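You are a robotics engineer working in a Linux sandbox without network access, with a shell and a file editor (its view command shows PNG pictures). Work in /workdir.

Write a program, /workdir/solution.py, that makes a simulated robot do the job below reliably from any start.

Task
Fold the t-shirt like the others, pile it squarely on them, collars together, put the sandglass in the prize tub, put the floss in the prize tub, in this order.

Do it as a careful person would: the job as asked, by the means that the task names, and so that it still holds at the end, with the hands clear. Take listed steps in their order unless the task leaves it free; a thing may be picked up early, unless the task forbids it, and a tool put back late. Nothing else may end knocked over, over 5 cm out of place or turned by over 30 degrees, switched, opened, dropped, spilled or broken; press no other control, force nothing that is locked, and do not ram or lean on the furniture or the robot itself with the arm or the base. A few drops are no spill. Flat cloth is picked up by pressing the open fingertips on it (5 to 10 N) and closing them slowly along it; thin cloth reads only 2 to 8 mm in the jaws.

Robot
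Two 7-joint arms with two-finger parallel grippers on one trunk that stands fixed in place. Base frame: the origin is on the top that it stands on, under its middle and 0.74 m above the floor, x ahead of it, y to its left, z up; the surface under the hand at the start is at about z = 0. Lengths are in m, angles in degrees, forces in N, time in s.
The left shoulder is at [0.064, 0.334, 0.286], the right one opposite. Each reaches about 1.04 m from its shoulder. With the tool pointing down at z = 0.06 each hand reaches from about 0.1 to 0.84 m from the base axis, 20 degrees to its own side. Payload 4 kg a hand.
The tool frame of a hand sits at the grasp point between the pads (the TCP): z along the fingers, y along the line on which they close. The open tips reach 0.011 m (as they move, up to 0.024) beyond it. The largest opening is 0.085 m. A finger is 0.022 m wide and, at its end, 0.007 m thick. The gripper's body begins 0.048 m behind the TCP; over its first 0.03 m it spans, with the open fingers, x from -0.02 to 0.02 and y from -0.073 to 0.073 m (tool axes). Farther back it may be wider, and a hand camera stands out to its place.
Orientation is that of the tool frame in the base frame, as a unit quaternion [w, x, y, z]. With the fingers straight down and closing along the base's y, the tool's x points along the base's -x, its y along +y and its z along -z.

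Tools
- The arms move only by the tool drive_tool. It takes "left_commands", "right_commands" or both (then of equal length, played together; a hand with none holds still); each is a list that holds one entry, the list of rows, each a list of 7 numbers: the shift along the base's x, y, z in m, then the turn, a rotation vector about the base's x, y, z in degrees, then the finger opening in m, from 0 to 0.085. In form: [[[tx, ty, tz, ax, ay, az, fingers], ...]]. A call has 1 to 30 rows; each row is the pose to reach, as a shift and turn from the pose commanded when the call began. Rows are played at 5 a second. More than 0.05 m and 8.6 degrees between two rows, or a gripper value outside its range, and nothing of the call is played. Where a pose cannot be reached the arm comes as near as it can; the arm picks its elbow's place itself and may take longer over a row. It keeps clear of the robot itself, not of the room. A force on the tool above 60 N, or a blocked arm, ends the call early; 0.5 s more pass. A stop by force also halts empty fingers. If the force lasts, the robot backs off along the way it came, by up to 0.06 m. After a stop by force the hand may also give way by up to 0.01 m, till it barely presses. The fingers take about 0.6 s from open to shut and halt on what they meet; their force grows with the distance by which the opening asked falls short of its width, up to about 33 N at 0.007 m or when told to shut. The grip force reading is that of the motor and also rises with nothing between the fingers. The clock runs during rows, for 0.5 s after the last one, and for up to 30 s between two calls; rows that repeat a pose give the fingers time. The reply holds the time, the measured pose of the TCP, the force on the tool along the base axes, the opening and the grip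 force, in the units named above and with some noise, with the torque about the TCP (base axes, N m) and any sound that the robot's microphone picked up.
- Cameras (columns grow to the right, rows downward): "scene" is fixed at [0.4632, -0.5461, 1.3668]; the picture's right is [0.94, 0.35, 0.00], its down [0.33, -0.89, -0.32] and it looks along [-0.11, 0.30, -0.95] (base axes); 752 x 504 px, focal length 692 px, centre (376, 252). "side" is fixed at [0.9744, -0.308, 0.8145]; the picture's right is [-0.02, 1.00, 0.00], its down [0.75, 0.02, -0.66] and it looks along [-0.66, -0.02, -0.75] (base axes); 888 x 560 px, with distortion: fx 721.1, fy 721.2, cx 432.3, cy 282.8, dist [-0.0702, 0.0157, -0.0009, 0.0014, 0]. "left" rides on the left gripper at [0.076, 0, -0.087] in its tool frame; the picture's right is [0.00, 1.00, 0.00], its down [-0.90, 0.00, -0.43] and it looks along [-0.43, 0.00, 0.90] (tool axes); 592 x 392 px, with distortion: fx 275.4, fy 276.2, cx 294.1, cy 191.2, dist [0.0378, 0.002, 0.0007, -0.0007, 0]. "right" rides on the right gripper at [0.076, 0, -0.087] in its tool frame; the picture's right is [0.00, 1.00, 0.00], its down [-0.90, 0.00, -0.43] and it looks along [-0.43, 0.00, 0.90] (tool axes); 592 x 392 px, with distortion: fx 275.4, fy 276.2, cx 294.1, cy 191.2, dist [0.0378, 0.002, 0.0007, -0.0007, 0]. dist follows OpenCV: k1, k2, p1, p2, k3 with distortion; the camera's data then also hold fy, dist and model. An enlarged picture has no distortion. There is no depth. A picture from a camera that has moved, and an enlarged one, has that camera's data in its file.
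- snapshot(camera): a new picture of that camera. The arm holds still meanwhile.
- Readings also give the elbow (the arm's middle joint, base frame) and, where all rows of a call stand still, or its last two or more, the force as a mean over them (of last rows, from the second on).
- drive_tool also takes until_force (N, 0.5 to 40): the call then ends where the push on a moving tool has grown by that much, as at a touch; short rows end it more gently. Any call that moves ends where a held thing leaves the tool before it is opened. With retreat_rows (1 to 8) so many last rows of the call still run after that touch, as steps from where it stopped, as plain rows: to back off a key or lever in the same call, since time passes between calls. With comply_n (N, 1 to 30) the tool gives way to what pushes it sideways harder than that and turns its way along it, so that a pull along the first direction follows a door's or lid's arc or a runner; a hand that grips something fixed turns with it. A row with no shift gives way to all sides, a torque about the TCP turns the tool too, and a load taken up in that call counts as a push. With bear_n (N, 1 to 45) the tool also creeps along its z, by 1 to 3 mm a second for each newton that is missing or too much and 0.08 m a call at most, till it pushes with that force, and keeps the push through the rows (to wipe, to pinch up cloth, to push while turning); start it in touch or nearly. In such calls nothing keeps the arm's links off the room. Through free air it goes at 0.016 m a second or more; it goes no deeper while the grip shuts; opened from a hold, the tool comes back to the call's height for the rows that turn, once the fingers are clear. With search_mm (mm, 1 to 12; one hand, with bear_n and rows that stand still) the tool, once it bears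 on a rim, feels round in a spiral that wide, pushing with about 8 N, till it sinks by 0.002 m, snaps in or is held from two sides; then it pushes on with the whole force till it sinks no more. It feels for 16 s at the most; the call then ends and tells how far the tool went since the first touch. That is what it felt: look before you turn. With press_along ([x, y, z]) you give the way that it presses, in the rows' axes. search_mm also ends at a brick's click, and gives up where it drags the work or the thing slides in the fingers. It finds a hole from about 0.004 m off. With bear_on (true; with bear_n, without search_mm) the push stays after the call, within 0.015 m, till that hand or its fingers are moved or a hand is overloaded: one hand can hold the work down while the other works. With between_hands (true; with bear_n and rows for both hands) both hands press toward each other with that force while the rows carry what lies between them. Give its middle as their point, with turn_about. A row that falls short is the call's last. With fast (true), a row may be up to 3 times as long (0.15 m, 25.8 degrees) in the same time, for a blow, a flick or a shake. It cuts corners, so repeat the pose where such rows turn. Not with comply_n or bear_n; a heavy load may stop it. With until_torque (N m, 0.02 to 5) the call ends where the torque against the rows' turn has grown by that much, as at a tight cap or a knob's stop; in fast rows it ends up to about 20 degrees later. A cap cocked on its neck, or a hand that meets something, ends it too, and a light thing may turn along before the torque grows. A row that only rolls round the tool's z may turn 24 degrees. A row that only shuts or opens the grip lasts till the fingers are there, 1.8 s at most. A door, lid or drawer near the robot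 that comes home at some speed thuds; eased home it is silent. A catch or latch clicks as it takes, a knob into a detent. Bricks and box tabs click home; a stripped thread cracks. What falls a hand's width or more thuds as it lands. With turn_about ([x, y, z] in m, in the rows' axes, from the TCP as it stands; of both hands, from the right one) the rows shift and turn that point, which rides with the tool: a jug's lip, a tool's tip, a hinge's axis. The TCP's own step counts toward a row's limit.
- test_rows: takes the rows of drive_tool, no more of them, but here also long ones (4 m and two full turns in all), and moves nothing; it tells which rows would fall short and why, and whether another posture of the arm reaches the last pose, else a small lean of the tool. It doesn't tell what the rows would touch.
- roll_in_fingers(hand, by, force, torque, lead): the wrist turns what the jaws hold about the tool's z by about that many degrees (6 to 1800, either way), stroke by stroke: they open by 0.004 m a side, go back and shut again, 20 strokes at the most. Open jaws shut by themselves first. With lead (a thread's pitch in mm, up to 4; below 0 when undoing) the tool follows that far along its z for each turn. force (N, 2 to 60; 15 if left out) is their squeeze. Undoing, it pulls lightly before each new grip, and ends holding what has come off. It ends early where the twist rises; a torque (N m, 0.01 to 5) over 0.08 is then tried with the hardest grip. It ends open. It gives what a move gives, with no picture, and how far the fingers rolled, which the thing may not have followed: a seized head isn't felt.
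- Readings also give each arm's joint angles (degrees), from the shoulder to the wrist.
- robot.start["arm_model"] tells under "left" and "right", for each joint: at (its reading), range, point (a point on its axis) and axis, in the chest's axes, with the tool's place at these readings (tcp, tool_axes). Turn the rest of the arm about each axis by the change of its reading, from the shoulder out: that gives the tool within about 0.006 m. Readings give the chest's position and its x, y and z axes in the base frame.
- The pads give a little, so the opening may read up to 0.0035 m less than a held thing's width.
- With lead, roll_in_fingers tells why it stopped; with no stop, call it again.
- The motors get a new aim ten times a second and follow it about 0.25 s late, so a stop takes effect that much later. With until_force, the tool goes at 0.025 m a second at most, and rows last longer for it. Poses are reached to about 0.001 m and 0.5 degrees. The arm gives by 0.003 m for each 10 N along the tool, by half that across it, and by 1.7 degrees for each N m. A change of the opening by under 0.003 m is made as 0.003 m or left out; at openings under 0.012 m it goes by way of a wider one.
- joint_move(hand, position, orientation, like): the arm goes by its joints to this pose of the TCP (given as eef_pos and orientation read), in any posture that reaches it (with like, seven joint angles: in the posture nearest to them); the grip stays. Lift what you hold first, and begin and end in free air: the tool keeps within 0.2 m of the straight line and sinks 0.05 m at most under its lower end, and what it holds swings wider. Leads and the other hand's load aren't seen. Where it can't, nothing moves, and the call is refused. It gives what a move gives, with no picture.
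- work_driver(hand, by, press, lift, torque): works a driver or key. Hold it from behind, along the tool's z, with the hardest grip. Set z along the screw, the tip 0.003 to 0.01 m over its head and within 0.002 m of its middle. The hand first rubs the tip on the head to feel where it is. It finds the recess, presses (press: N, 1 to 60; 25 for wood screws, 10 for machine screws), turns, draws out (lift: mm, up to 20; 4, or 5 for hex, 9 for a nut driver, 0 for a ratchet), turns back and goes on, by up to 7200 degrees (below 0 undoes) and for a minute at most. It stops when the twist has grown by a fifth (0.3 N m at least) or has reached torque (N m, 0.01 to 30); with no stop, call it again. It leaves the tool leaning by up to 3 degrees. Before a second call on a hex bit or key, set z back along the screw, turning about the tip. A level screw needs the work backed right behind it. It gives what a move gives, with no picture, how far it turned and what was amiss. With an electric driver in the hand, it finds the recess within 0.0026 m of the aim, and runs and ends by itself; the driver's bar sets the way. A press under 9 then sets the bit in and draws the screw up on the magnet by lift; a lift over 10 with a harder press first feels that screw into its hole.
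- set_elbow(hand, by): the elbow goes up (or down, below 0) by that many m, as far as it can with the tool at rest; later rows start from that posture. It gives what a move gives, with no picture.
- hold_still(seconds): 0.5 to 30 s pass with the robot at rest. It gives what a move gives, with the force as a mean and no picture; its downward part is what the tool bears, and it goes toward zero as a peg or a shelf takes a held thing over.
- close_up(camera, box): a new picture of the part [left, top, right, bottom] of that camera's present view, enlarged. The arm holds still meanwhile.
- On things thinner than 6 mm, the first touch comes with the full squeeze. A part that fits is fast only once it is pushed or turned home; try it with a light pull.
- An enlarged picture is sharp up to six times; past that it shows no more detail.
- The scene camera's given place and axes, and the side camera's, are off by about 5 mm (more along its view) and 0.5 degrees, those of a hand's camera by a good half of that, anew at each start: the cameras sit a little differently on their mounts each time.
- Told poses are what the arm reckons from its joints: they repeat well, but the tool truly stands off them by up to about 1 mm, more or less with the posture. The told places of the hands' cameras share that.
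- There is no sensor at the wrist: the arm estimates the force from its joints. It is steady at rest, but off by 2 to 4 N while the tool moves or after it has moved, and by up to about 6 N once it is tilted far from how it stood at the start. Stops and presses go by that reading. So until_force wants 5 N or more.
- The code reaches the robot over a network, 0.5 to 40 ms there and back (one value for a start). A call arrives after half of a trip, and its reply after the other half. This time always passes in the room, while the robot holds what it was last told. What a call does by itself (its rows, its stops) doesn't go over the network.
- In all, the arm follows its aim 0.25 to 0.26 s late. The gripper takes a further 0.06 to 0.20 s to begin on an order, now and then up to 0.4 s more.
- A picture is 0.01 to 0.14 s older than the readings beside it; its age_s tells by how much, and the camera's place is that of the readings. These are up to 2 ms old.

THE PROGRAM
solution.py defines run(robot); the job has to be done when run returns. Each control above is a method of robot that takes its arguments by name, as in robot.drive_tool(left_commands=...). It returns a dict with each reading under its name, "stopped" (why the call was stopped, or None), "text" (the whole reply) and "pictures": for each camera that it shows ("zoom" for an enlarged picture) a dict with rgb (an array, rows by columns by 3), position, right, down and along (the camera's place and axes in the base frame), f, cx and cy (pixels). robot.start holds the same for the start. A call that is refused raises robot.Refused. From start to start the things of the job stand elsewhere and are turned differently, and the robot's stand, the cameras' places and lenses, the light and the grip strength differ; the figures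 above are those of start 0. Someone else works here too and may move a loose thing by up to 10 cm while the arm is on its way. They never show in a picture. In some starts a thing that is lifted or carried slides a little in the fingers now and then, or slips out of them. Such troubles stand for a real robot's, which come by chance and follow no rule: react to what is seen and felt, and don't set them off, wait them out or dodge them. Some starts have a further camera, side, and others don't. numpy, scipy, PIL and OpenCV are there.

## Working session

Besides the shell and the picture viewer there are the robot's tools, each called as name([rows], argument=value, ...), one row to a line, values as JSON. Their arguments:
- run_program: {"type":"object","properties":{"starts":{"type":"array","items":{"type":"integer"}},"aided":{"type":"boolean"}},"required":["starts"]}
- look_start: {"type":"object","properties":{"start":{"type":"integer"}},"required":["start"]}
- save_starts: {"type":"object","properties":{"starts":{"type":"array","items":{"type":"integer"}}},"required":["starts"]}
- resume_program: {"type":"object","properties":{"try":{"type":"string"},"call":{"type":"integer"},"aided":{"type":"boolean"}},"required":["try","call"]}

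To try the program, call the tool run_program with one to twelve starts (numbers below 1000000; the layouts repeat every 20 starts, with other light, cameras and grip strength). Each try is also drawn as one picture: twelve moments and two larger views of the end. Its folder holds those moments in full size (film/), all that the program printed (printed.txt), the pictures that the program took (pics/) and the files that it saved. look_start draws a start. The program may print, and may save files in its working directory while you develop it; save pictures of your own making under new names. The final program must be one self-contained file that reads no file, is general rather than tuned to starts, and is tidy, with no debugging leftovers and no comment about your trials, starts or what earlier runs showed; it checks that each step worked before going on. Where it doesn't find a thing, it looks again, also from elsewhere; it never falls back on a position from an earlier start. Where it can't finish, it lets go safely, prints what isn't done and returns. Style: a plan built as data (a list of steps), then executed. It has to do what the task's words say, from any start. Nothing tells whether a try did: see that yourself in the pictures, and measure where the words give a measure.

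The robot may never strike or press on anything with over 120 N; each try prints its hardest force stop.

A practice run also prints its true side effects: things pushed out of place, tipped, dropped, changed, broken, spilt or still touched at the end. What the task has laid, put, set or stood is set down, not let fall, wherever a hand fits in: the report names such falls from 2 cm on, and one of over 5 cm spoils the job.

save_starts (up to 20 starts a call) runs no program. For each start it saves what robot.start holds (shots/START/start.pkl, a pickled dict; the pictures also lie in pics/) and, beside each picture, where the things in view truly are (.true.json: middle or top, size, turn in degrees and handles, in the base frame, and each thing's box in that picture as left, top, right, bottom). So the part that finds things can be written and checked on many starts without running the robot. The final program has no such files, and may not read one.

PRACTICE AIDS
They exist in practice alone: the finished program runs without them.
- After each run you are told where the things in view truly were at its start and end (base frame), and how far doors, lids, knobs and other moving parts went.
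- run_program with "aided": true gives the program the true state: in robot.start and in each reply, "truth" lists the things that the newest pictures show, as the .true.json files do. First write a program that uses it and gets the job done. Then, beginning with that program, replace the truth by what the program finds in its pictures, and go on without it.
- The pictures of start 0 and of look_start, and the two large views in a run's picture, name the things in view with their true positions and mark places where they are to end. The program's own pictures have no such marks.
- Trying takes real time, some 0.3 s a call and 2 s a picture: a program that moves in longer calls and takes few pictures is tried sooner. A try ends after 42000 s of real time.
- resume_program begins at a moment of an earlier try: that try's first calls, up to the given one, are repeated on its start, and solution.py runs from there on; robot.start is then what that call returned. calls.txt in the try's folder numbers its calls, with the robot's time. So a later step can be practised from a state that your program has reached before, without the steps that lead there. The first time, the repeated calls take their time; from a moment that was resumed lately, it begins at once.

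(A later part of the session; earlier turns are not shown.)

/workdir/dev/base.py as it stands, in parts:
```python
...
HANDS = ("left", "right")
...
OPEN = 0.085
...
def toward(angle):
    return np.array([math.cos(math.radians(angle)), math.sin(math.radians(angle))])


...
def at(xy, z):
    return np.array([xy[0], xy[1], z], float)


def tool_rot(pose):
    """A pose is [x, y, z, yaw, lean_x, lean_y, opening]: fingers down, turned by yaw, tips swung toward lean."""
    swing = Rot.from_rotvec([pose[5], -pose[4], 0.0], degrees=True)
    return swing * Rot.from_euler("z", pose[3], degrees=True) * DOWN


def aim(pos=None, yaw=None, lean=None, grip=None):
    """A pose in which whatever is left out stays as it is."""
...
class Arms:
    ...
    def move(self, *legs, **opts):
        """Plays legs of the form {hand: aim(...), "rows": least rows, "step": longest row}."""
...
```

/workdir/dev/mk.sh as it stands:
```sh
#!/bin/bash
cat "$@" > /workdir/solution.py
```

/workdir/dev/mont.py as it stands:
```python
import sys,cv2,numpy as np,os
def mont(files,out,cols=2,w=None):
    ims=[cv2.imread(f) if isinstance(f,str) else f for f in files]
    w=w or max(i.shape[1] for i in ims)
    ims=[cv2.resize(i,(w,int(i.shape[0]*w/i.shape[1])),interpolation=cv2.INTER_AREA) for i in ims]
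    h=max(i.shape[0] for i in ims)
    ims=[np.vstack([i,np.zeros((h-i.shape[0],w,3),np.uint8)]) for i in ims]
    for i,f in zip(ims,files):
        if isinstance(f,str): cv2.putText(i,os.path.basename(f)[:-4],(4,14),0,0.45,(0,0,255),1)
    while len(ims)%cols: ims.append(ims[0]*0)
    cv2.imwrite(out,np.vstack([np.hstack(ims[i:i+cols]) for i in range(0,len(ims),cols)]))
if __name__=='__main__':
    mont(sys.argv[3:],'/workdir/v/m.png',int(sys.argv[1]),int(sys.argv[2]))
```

View /workdir/v/m.png

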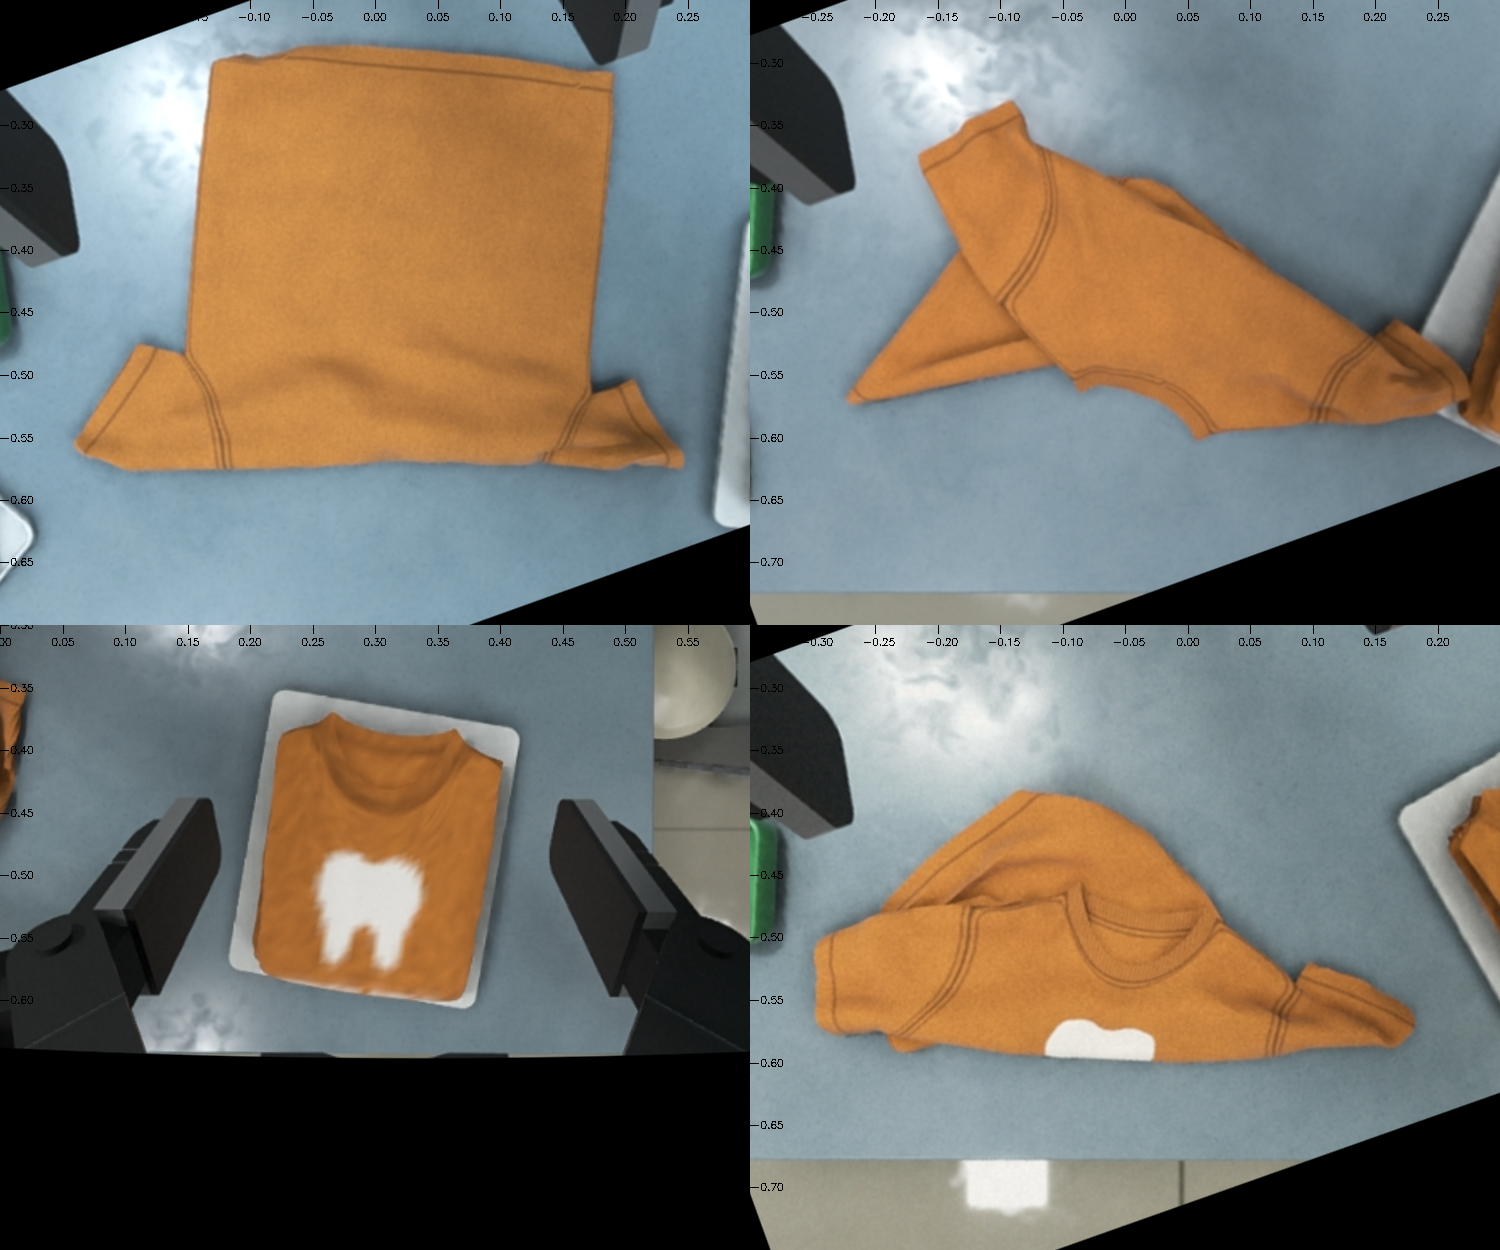

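```bash
cd /workdir; cat > dev/dbg.py <<'EOF'

import os, json
T0 = time.time()
START=int(os.getcwd().split('start')[-1].split('_')[0]) if 'start' in os.getcwd() else -1
def truth(r,name):
    for t in r.get('truth',[]):
        if t['name']==name and 'centre' in t: return t
def LOG(*a):
    with open('log.txt','a') as f: print(*a,file=f)
def P(m,r,tr=False):
    s=truth(r,'orange t-shirt')
    LOG(m,'real',round(time.time()-T0),'clk',r.get('clock'),r['stopped'],*[(h[0],r.get(h+'_eef_pos'),r.get(h+'_ft_force'),r.get(h+'_opening'),[round(j) for j in r[h+'_joint angles']]) for h in HANDS if h+'_opening' in r],
      (s.get('own_corners'),s.get('neck'),s.get('lies_open'),s.get('top_z')) if s and tr else '')
EOF
cat > dev/e5.py <<'EOF'

def view_pose(xy,z,yaw=180,lean=20):
    pose=aim((0,0,0),yaw,lean*toward(yaw+180),OPEN)
    pose[:3]=at(xy,z)-tool_rot(pose).apply([0.076,0,-0.087])
    return pose
def run(robot):
    A = Arms(robot)
    json.dump(robot.start.get('truth'),open('truth0.json','w'))
    r=A.move({'left':view_pose((0.40,0.24),0.63),'right':view_pose((0.40,-0.24),0.63)},fast=True); P('a',r)
    for h in HANDS:
        robot.snapshot(camera=h)
        r=robot.close_up(camera=h,box=[110,0,482,246])
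    r=A.move({'left':view_pose((0.46,0.40),0.42),'right':view_pose((0.46,-0.36),0.42)},fast=True); P('b',r)
    th={}
    for h in HANDS:
        r=robot.close_up(camera=h,box=[110,0,482,246])
        for t in r['truth']: th[t['name']+str(t.get('foot_top_z'))]=t
    json.dump(list(th.values()),open('truth1.json','w'))
EOF
dev/mk.sh dev/base.py dev/dbg.py dev/e5.py
```

```text
(no output)
```

run_program(starts=[20,21,22,23,25,27,30,32,33,34,37,39], aided=true)

```text
start 20: the program ran to its end; ended at 7 s after 8 calls; force stops 0; side effects: none; picture: runs/007_start20/film.png
truly, at the start (base frame, m): orange t-shirt middle [0.423, -0.061, 0.032], its own corners (two of the hem, then the upper outer ends) [[0.344, -0.065, 0.001], [0.416, -0.057, 0.001], [0.472, -0.159, 0.001], [0.368, 0.016, 0.001]], the middle of its top edge [0.507, -0.083, 0.005], 20% lying open; sandglass middle [0.536, -0.327, 0.041], turned -43.0 degrees; prize tub top [0.384, -0.394, 0.006], turned 111.0 degrees; floss middle [0.582, -0.369, 0.027], turned -43.0 degrees; prize tub middle [0.384, -0.394, 0.019], turned 111.0 degrees; white gift tray middle [0.561, -0.35, 0.006], turned -43.0 degrees
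truly, at the end (base frame, m): orange t-shirt middle [0.423, -0.061, 0.032], its own corners (two of the hem, then the upper outer ends) [[0.344, -0.065, 0.001], [0.416, -0.057, 0.001], [0.472, -0.159, 0.001], [0.368, 0.016, 0.001]], the middle of its top edge [0.507, -0.083, 0.005], 20% lying open; sandglass middle [0.536, -0.327, 0.041], turned -43.0 degrees; prize tub top [0.384, -0.394, 0.006], turned 111.0 degrees; floss middle [0.582, -0.369, 0.027], turned -43.0 degrees; folded orange t-shirt middle [0.447, 0.373, 0.041], turned 121.0 degrees; folded orange t-shirt middle [0.451, 0.375, 0.02], turned 119.0 degrees; prize tub middle [0.384, -0.394, 0.019], turned 111.0 degrees; white pile board middle [0.451, 0.372, 0.005], turned 120.0 degrees; white gift tray middle [0.561, -0.35, 0.006], turned -43.0 degrees; locker six door middle [0.194, 0.728, 0.367], turned to 0.0 degrees (shut 0.0, open 88.0)
truly, parts that move: locker six door turns from 0 (shut) to 88 (open) degrees: 0 at the start, 0 to 0 on the way, 0 at the end

start 21: the program ran to its end; ended at 5 s after 8 calls; force stops 0; side effects: none; picture: runs/007_start21/film.png
truly, at the start (base frame, m): orange t-shirt middle [0.467, 0.021, 0.032], its own corners (two of the hem, then the upper outer ends) [[0.546, 0.025, 0.001], [0.474, 0.017, 0.001], [0.418, 0.119, 0.001], [0.522, -0.056, 0.001]], the middle of its top edge [0.383, 0.043, 0.005], 21% lying open; sandglass middle [0.606, -0.323, 0.041], turned -90.0 degrees; prize tub top [0.454, -0.288, 0.006], turned 106.0 degrees; floss middle [0.605, -0.385, 0.027], turned -90.0 degrees; prize tub middle [0.454, -0.288, 0.019], turned 106.0 degrees; white gift tray middle [0.605, -0.357, 0.006], turned -90.0 degrees
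truly, at the end (base frame, m): orange t-shirt middle [0.467, 0.021, 0.032], its own corners (two of the hem, then the upper outer ends) [[0.546, 0.025, 0.001], [0.474, 0.017, 0.001], [0.418, 0.119, 0.001], [0.522, -0.056, 0.001]], the middle of its top edge [0.383, 0.043, 0.005], 21% lying open; sandglass middle [0.606, -0.323, 0.041], turned -90.0 degrees; prize tub top [0.454, -0.288, 0.006], turned 106.0 degrees; floss middle [0.605, -0.385, 0.027], turned -90.0 degrees; folded orange t-shirt middle [0.533, 0.475, 0.041], turned 91.0 degrees; prize tub middle [0.454, -0.288, 0.019], turned 106.0 degrees; folded orange t-shirt middle [0.535, 0.472, 0.02], turned 89.0 degrees; white pile board middle [0.536, 0.472, 0.005], turned 90.0 degrees; white gift tray middle [0.605, -0.357, 0.006], turned -90.0 degrees

start 22: the program ran to its end; ended at 5 s after 8 calls; force stops 0; side effects: none; picture: runs/007_start22/film.png
truly, at the start (base frame, m): orange t-shirt middle [0.467, -0.079, 0.032], its own corners (two of the hem, then the upper outer ends) [[0.546, -0.075, 0.001], [0.474, -0.083, 0.001], [0.418, 0.019, 0.001], [0.522, -0.156, 0.001]], the middle of its top edge [0.383, -0.057, 0.005], 21% lying open; sandglass middle [0.577, -0.342, 0.041], turned 43.0 degrees; prize tub top [0.447, -0.36, 0.006], turned 78.0 degrees; floss middle [0.622, -0.3, 0.027], turned 43.0 degrees; prize tub middle [0.447, -0.36, 0.019], turned 78.0 degrees; white gift tray middle [0.602, -0.319, 0.006], turned 43.0 degrees
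truly, at the end (base frame, m): orange t-shirt middle [0.467, -0.079, 0.032], its own corners (two of the hem, then the upper outer ends) [[0.546, -0.075, 0.001], [0.474, -0.083, 0.001], [0.418, 0.019, 0.001], [0.522, -0.156, 0.001]], the middle of its top edge [0.383, -0.057, 0.005], 21% lying open; sandglass middle [0.577, -0.342, 0.041], turned 43.0 degrees; prize tub top [0.447, -0.36, 0.006], turned 78.0 degrees; floss middle [0.622, -0.3, 0.027], turned 43.0 degrees; folded orange t-shirt middle [0.524, 0.34, 0.041], turned 102.0 degrees; prize tub middle [0.447, -0.36, 0.019], turned 78.0 degrees; folded orange t-shirt middle [0.524, 0.331, 0.02], turned 100.0 degrees; white pile board middle [0.527, 0.338, 0.005], turned 101.0 degrees; white gift tray middle [0.602, -0.319, 0.006], turned 43.0 degrees

start 23: the program ran to its end; ended at 5 s after 8 calls; force stops 0; side effects: none; picture: runs/007_start23/film.png
truly, at the start (base frame, m): orange t-shirt middle [0.42, -0.107, 0.035], its own corners (two of the hem, then the upper outer ends) [[0.427, -0.063, 0.001], [0.447, -0.113, 0.002], [0.429, -0.223, 0.001], [0.362, -0.067, 0.001]], the middle of its top edge [0.419, -0.137, 0.056], 19% lying open; sandglass middle [0.579, -0.453, 0.041], turned -84.0 degrees; prize tub top [0.45, -0.384, 0.006], turned -93.0 degrees; floss middle [0.585, -0.515, 0.027], turned -84.0 degrees; prize tub middle [0.45, -0.384, 0.019], turned -93.0 degrees; white gift tray middle [0.582, -0.487, 0.006], turned -84.0 degrees
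truly, at the end (base frame, m): orange t-shirt middle [0.42, -0.107, 0.035], its own corners (two of the hem, then the upper outer ends) [[0.427, -0.063, 0.001], [0.447, -0.113, 0.002], [0.429, -0.223, 0.001], [0.362, -0.067, 0.001]], the middle of its top edge [0.419, -0.137, 0.056], 19% lying open; sandglass middle [0.579, -0.453, 0.041], turned -84.0 degrees; prize tub top [0.45, -0.384, 0.006], turned -93.0 degrees; floss middle [0.585, -0.515, 0.027], turned -84.0 degrees; folded orange t-shirt middle [0.449, 0.323, 0.041], turned 121.0 degrees; prize tub middle [0.45, -0.384, 0.019], turned -93.0 degrees; folded orange t-shirt middle [0.453, 0.324, 0.02], turned 119.0 degrees; white pile board middle [0.453, 0.321, 0.005], turned 120.0 degrees; locker six door middle [0.194, 0.678, 0.367], turned to 0.0 degrees (shut 0.0, open 88.0); white gift tray middle [0.582, -0.487, 0.006], turned -84.0 degrees
truly, parts that move: locker six door turns from 0 (shut) to 88 (open) degrees: 0 at the start, 0 to 0 on the way, 0 at the end

start 25: the program ran to its end; ended at 6 s after 8 calls; force stops 0; side effects: none; picture: runs/007_start25/film.png
truly, at the start (base frame, m): orange t-shirt middle [0.37, -0.033, 0.035], its own corners (two of the hem, then the upper outer ends) [[0.363, -0.077, 0.001], [0.343, -0.027, 0.002], [0.361, 0.083, 0.001], [0.428, -0.073, 0.001]], the middle of its top edge [0.371, -0.003, 0.056], 18% lying open; sandglass middle [0.515, -0.373, 0.041], turned 57.0 degrees; prize tub top [0.368, -0.311, 0.006], turned 89.0 degrees; floss middle [0.548, -0.321, 0.027], turned 57.0 degrees; prize tub middle [0.368, -0.311, 0.019], turned 89.0 degrees; white gift tray middle [0.533, -0.345, 0.006], turned 57.0 degrees
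truly, at the end (base frame, m): orange t-shirt middle [0.37, -0.033, 0.035], its own corners (two of the hem, then the upper outer ends) [[0.363, -0.077, 0.001], [0.343, -0.027, 0.002], [0.361, 0.083, 0.001], [0.428, -0.073, 0.001]], the middle of its top edge [0.371, -0.003, 0.056], 18% lying open; sandglass middle [0.515, -0.373, 0.041], turned 57.0 degrees; prize tub top [0.368, -0.311, 0.006], turned 89.0 degrees; floss middle [0.548, -0.321, 0.027], turned 57.0 degrees; folded orange t-shirt middle [0.478, 0.419, 0.041], turned 89.0 degrees; folded orange t-shirt middle [0.48, 0.417, 0.02], turned 86.0 degrees; prize tub middle [0.368, -0.311, 0.019], turned 89.0 degrees; white pile board middle [0.481, 0.416, 0.005], turned 87.0 degrees; white gift tray middle [0.533, -0.345, 0.006], turned 57.0 degrees

start 27: the program ran to its end; ended at 5 s after 8 calls; force stops 0; side effects: none; picture: runs/007_start27/film.png
truly, at the start (base frame, m): orange t-shirt middle [0.42, -0.033, 0.035], its own corners (two of the hem, then the upper outer ends) [[0.413, -0.077, 0.001], [0.393, -0.027, 0.002], [0.411, 0.083, 0.001], [0.478, -0.073, 0.001]], the middle of its top edge [0.421, -0.003, 0.056], 18% lying open; sandglass middle [0.539, -0.237, 0.041], turned -90.0 degrees; prize tub top [0.397, -0.289, 0.006], turned 73.0 degrees; floss middle [0.538, -0.299, 0.027], turned -90.0 degrees; prize tub middle [0.397, -0.289, 0.019], turned 73.0 degrees; white gift tray middle [0.539, -0.271, 0.006], turned -90.0 degrees
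truly, at the end (base frame, m): orange t-shirt middle [0.42, -0.033, 0.035], its own corners (two of the hem, then the upper outer ends) [[0.413, -0.077, 0.001], [0.393, -0.027, 0.002], [0.411, 0.083, 0.001], [0.478, -0.073, 0.001]], the middle of its top edge [0.421, -0.003, 0.056], 18% lying open; sandglass middle [0.539, -0.237, 0.041], turned -90.0 degrees; prize tub top [0.397, -0.289, 0.006], turned 73.0 degrees; floss middle [0.538, -0.299, 0.027], turned -90.0 degrees; folded orange t-shirt middle [0.509, 0.4, 0.041], turned 80.0 degrees; folded orange t-shirt middle [0.51, 0.401, 0.02], turned 78.0 degrees; prize tub middle [0.397, -0.289, 0.019], turned 73.0 degrees; white pile board middle [0.511, 0.396, 0.005], turned 79.0 degrees; white gift tray middle [0.539, -0.271, 0.006], turned -90.0 degrees; locker six door middle [0.194, 0.778, 0.367], turned to 0.0 degrees (shut 0.0, open 88.0)
truly, parts that move: locker six door turns from 0 (shut) to 88 (open) degrees: 0 at the start, 0 to 0 on the way, 0 at the end

start 30: the program ran to its end; ended at 5 s after 8 calls; force stops 0; side effects: none; picture: runs/007_start30/film.png
truly, at the start (base frame, m): orange t-shirt middle [0.47, -0.033, 0.035], its own corners (two of the hem, then the upper outer ends) [[0.463, -0.077, 0.001], [0.443, -0.027, 0.002], [0.461, 0.083, 0.001], [0.528, -0.073, 0.001]], the middle of its top edge [0.471, -0.003, 0.056], 18% lying open; sandglass middle [0.63, -0.298, 0.041], turned 146.0 degrees; prize tub top [0.425, -0.341, 0.006], turned 104.0 degrees; floss middle [0.579, -0.263, 0.027], turned 146.0 degrees; prize tub middle [0.425, -0.341, 0.019], turned 104.0 degrees; folded orange t-shirt middle [0.483, 0.369, 0.041], turned 66.0 degrees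; folded orange t-shirt middle [0.484, 0.36, 0.02], turned 64.0 degrees; white gift tray middle [0.602, -0.279, 0.006], turned 146.0 degrees; white pile board middle [0.484, 0.365, 0.005], turned 65.0 degrees
truly, at the end (base frame, m): orange t-shirt middle [0.47, -0.033, 0.035], its own corners (two of the hem, then the upper outer ends) [[0.463, -0.077, 0.001], [0.443, -0.027, 0.002], [0.461, 0.083, 0.001], [0.528, -0.073, 0.001]], the middle of its top edge [0.471, -0.003, 0.056], 18% lying open; sandglass middle [0.63, -0.298, 0.041], turned 146.0 degrees; prize tub top [0.425, -0.341, 0.006], turned 104.0 degrees; floss middle [0.579, -0.263, 0.027], turned 146.0 degrees; folded orange t-shirt middle [0.483, 0.369, 0.041], turned 66.0 degrees; prize tub middle [0.425, -0.341, 0.019], turned 104.0 degrees; folded orange t-shirt middle [0.484, 0.36, 0.02], turned 64.0 degrees; white pile board middle [0.484, 0.365, 0.005], turned 65.0 degrees; white gift tray middle [0.602, -0.279, 0.006], turned 146.0 degrees

start 32: the program ran to its end; ended at 5 s after 8 calls; force stops 0; side effects: none; picture: runs/007_start32/film.png
truly, at the start (base frame, m): orange t-shirt middle [0.367, -0.079, 0.032], its own corners (two of the hem, then the upper outer ends) [[0.446, -0.075, 0.001], [0.374, -0.083, 0.001], [0.318, 0.019, 0.001], [0.422, -0.156, 0.001]], the middle of its top edge [0.283, -0.057, 0.005], 21% lying open; sandglass middle [0.501, -0.4, 0.041], turned -66.0 degrees; prize tub top [0.327, -0.398, 0.006], turned 94.0 degrees; floss middle [0.526, -0.457, 0.027], turned -66.0 degrees; white gift tray middle [0.515, -0.431, 0.006], turned -66.0 degrees; prize tub middle [0.327, -0.398, 0.019], turned 94.0 degrees
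truly, at the end (base frame, m): orange t-shirt middle [0.367, -0.079, 0.032], its own corners (two of the hem, then the upper outer ends) [[0.446, -0.075, 0.001], [0.374, -0.083, 0.001], [0.318, 0.019, 0.001], [0.422, -0.156, 0.001]], the middle of its top edge [0.283, -0.057, 0.005], 21% lying open; sandglass middle [0.501, -0.4, 0.041], turned -66.0 degrees; prize tub top [0.327, -0.398, 0.006], turned 94.0 degrees; floss middle [0.526, -0.457, 0.027], turned -66.0 degrees; folded orange t-shirt middle [0.405, 0.326, 0.041], turned 95.0 degrees; folded orange t-shirt middle [0.404, 0.32, 0.02], turned 93.0 degrees; prize tub middle [0.327, -0.398, 0.019], turned 94.0 degrees; white pile board middle [0.408, 0.324, 0.005], turned 94.0 degrees; white gift tray middle [0.515, -0.431, 0.006], turned -66.0 degrees; locker six door middle [0.144, 0.728, 0.367], turned to 0.0 degrees (shut 0.0, open 88.0)
truly, parts that move: locker six door turns from 0 (shut) to 88 (open) degrees: 0 at the start, 0 to 0 on the way, 0 at the end

start 33: the program ran to its end; ended at 5 s after 8 calls; force stops 0; side effects: none; picture: runs/007_start33/film.png
truly, at the start (base frame, m): orange t-shirt middle [0.37, -0.033, 0.035], its own corners (two of the hem, then the upper outer ends) [[0.363, -0.077, 0.001], [0.343, -0.027, 0.002], [0.361, 0.083, 0.001], [0.428, -0.073, 0.001]], the middle of its top edge [0.371, -0.003, 0.056], 18% lying open; sandglass middle [0.56, -0.409, 0.041], turned 151.0 degrees; prize tub top [0.354, -0.339, 0.006], turned 80.0 degrees; floss middle [0.506, -0.379, 0.027], turned 151.0 degrees; prize tub middle [0.354, -0.339, 0.019], turned 80.0 degrees; white gift tray middle [0.531, -0.392, 0.006], turned 151.0 degrees
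truly, at the end (base frame, m): orange t-shirt middle [0.37, -0.033, 0.035], its own corners (two of the hem, then the upper outer ends) [[0.363, -0.077, 0.001], [0.343, -0.027, 0.002], [0.361, 0.083, 0.001], [0.428, -0.073, 0.001]], the middle of its top edge [0.371, -0.003, 0.056], 18% lying open; sandglass middle [0.56, -0.409, 0.041], turned 151.0 degrees; prize tub top [0.354, -0.339, 0.006], turned 80.0 degrees; floss middle [0.506, -0.379, 0.027], turned 151.0 degrees; folded orange t-shirt middle [0.416, 0.409, 0.041], turned 121.0 degrees; folded orange t-shirt middle [0.42, 0.411, 0.02], turned 119.0 degrees; white pile board middle [0.42, 0.408, 0.005], turned 120.0 degrees; prize tub middle [0.354, -0.339, 0.019], turned 80.0 degrees; white gift tray middle [0.531, -0.392, 0.006], turned 151.0 degrees

start 34: the program ran to its end; ended at 5 s after 8 calls; force stops 0; side effects: none; picture: runs/007_start34/film.png
truly, at the start (base frame, m): orange t-shirt middle [0.47, 0.017, 0.035], its own corners (two of the hem, then the upper outer ends) [[0.463, -0.027, 0.001], [0.443, 0.023, 0.002], [0.461, 0.133, 0.001], [0.528, -0.023, 0.001]], the middle of its top edge [0.471, 0.047, 0.056], 18% lying open; sandglass middle [0.607, -0.319, 0.041], turned -43.0 degrees; prize tub top [0.436, -0.283, 0.006], turned 89.0 degrees; floss middle [0.653, -0.361, 0.027], turned -43.0 degrees; prize tub middle [0.436, -0.283, 0.019], turned 89.0 degrees; white gift tray middle [0.632, -0.342, 0.006], turned -43.0 degrees
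truly, at the end (base frame, m): orange t-shirt middle [0.47, 0.017, 0.035], its own corners (two of the hem, then the upper outer ends) [[0.463, -0.027, 0.001], [0.443, 0.023, 0.002], [0.461, 0.133, 0.001], [0.528, -0.023, 0.001]], the middle of its top edge [0.471, 0.047, 0.056], 18% lying open; sandglass middle [0.607, -0.319, 0.041], turned -43.0 degrees; prize tub top [0.436, -0.283, 0.006], turned 89.0 degrees; floss middle [0.653, -0.361, 0.027], turned -43.0 degrees; folded orange t-shirt middle [0.514, 0.419, 0.041], turned 120.0 degrees; folded orange t-shirt middle [0.518, 0.421, 0.02], turned 118.0 degrees; prize tub middle [0.436, -0.283, 0.019], turned 89.0 degrees; white pile board middle [0.517, 0.418, 0.005], turned 119.0 degrees; white gift tray middle [0.632, -0.342, 0.006], turned -43.0 degrees

start 37: the program ran to its end; ended at 5 s after 8 calls; force stops 0; side effects: none; picture: runs/007_start37/film.png
truly, at the start (base frame, m): orange t-shirt middle [0.47, 0.067, 0.035], its own corners (two of the hem, then the upper outer ends) [[0.463, 0.023, 0.001], [0.443, 0.073, 0.002], [0.461, 0.183, 0.001], [0.528, 0.027, 0.001]], the middle of its top edge [0.471, 0.097, 0.056], 18% lying open; sandglass middle [0.609, -0.221, 0.041], turned 104.0 degrees; prize tub top [0.435, -0.248, 0.006], turned 74.0 degrees; floss middle [0.594, -0.161, 0.027], turned 104.0 degrees; prize tub middle [0.435, -0.248, 0.019], turned 74.0 degrees; white gift tray middle [0.601, -0.188, 0.006], turned 104.0 degrees
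truly, at the end (base frame, m): orange t-shirt middle [0.47, 0.067, 0.035], its own corners (two of the hem, then the upper outer ends) [[0.463, 0.023, 0.001], [0.443, 0.073, 0.002], [0.461, 0.183, 0.001], [0.528, 0.027, 0.001]], the middle of its top edge [0.471, 0.097, 0.056], 18% lying open; sandglass middle [0.609, -0.221, 0.041], turned 104.0 degrees; prize tub top [0.435, -0.248, 0.006], turned 74.0 degrees; floss middle [0.594, -0.161, 0.027], turned 104.0 degrees; folded orange t-shirt middle [0.494, 0.514, 0.041], turned 107.0 degrees; prize tub middle [0.435, -0.248, 0.019], turned 74.0 degrees; folded orange t-shirt middle [0.496, 0.507, 0.02], turned 104.0 degrees; white pile board middle [0.498, 0.512, 0.005], turned 105.0 degrees; white gift tray middle [0.601, -0.188, 0.006], turned 104.0 degrees

start 39: the program ran to its end; ended at 5 s after 8 calls; force stops 0; side effects: none; picture: runs/007_start39/film.png
truly, at the start (base frame, m): orange t-shirt middle [0.47, 0.017, 0.035], its own corners (two of the hem, then the upper outer ends) [[0.463, -0.027, 0.001], [0.443, 0.023, 0.002], [0.461, 0.133, 0.001], [0.528, -0.023, 0.001]], the middle of its top edge [0.471, 0.047, 0.056], 18% lying open; sandglass middle [0.656, -0.346, 0.041], turned -140.0 degrees; prize tub top [0.456, -0.236, 0.006], turned 88.0 degrees; floss middle [0.609, -0.386, 0.027], turned -140.0 degrees; white gift tray middle [0.63, -0.368, 0.006], turned -140.0 degrees; prize tub middle [0.456, -0.236, 0.019], turned 88.0 degrees
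truly, at the end (base frame, m): orange t-shirt middle [0.47, 0.017, 0.035], its own corners (two of the hem, then the upper outer ends) [[0.463, -0.027, 0.001], [0.443, 0.023, 0.002], [0.461, 0.133, 0.001], [0.528, -0.023, 0.001]], the middle of its top edge [0.471, 0.047, 0.056], 18% lying open; sandglass middle [0.656, -0.346, 0.041], turned -140.0 degrees; prize tub top [0.456, -0.236, 0.006], turned 88.0 degrees; floss middle [0.609, -0.386, 0.027], turned -140.0 degrees; folded orange t-shirt middle [0.578, 0.425, 0.041], turned 89.0 degrees; prize tub middle [0.456, -0.236, 0.019], turned 88.0 degrees; folded orange t-shirt middle [0.58, 0.424, 0.02], turned 86.0 degrees; white pile board middle [0.581, 0.422, 0.005], turned 87.0 degrees; white gift tray middle [0.63, -0.368, 0.006], turned -140.0 degrees
```

```bash
cd /workdir; ls runs/007_start20/pics | tr '\n' ' '; python3 dev/mont.py 4 440 runs/007_start{20,37,27,39}/pics/*zoom.png; grep -h '^[ab] ' runs/007_start{20,21,37}/log.txt | cut -c1-260
```

```text
000_left.json 000_left.png 000_right.json 000_right.png 000_scene.json 000_scene.png 000_side.json 000_side.png 002_left.json 002_left.png 003_zoom.json 003_zoom.png 004_right.json 004_right.png 005_zoom.json 005_zoom.png 008_zoom.json 008_zoom.png 009_zoom.json 009_zoom.png a real 4 clk 4.4 None ('l', [0.3589, 0.2393, 0.5228], [2.2, -2.0, 0.1], 0.085, [27, -11, 2, 80, 9, 93, -24]) ('r', [0.3582, -0.2405, 0.522], [-0.2, -0.6, 1.8], 0.085, [5, -11, -14, 79, 4, 92, -18]) 
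b real 9 clk 6.9 None ('l', [0.4181, 0.4, 0.3125], [1.8, -2.0, 3.0], 0.085, [19, -7, 31, 115, -1, 52, 13]) ('r', [0.4185, -0.3602, 0.3125], [-0.5, 0.5, 1.0], 0.085, [-1, -6, 5, 115, -2, 51, 7]) 
a real 4 clk 3.7 None ('l', [0.3578, 0.2395, 0.5224], [2.1, -1.5, -2.0], 0.0851, [18, -11, -4, 80, 6, 93, -21]) ('r', [0.3586, -0.2392, 0.5221], [-1.1, -1.2, 0.0], 0.0851, [-41, -16, -40, 79, -10, 94, -2]) 
b real 8 clk 5.1 None ('l', [0.418, 0.3995, 0.3122], [-0.3, -1.5, -1.4], 0.0851, [10, -6, 23, 114, -3, 52, 15]) ('r', [0.4189, -0.3602, 0.3127], [-1.2, -1.0, 0.9], 0.0851, [-40, -6, -29, 114, -8, 52, 14]) 
a real 4 clk 3.5 None ('l', [0.358, 0.2407, 0.5227], [1.0, 0.4, -0.9], 0.085, [3, -11, -14, 79, 3, 92, -17]) ('r', [0.3579, -0.2398, 0.5225], [-0.6, -0.2, 0.3], 0.085, [85, -18, 36, 81, 25, 98, -42]) 
b real 7 clk 4.9 None ('l', [0.4185, 0.4002, 0.3125], [0.3, 1.5, -1.2], 0.085, [-4, -5, 11, 114, -5, 52, 17]) ('r', [0.4178, -0.3603, 0.3121], [-1.4, 0.3, -1.1], 0.085, [86, -30, 62, 116, 38, 64, -37]) 
```

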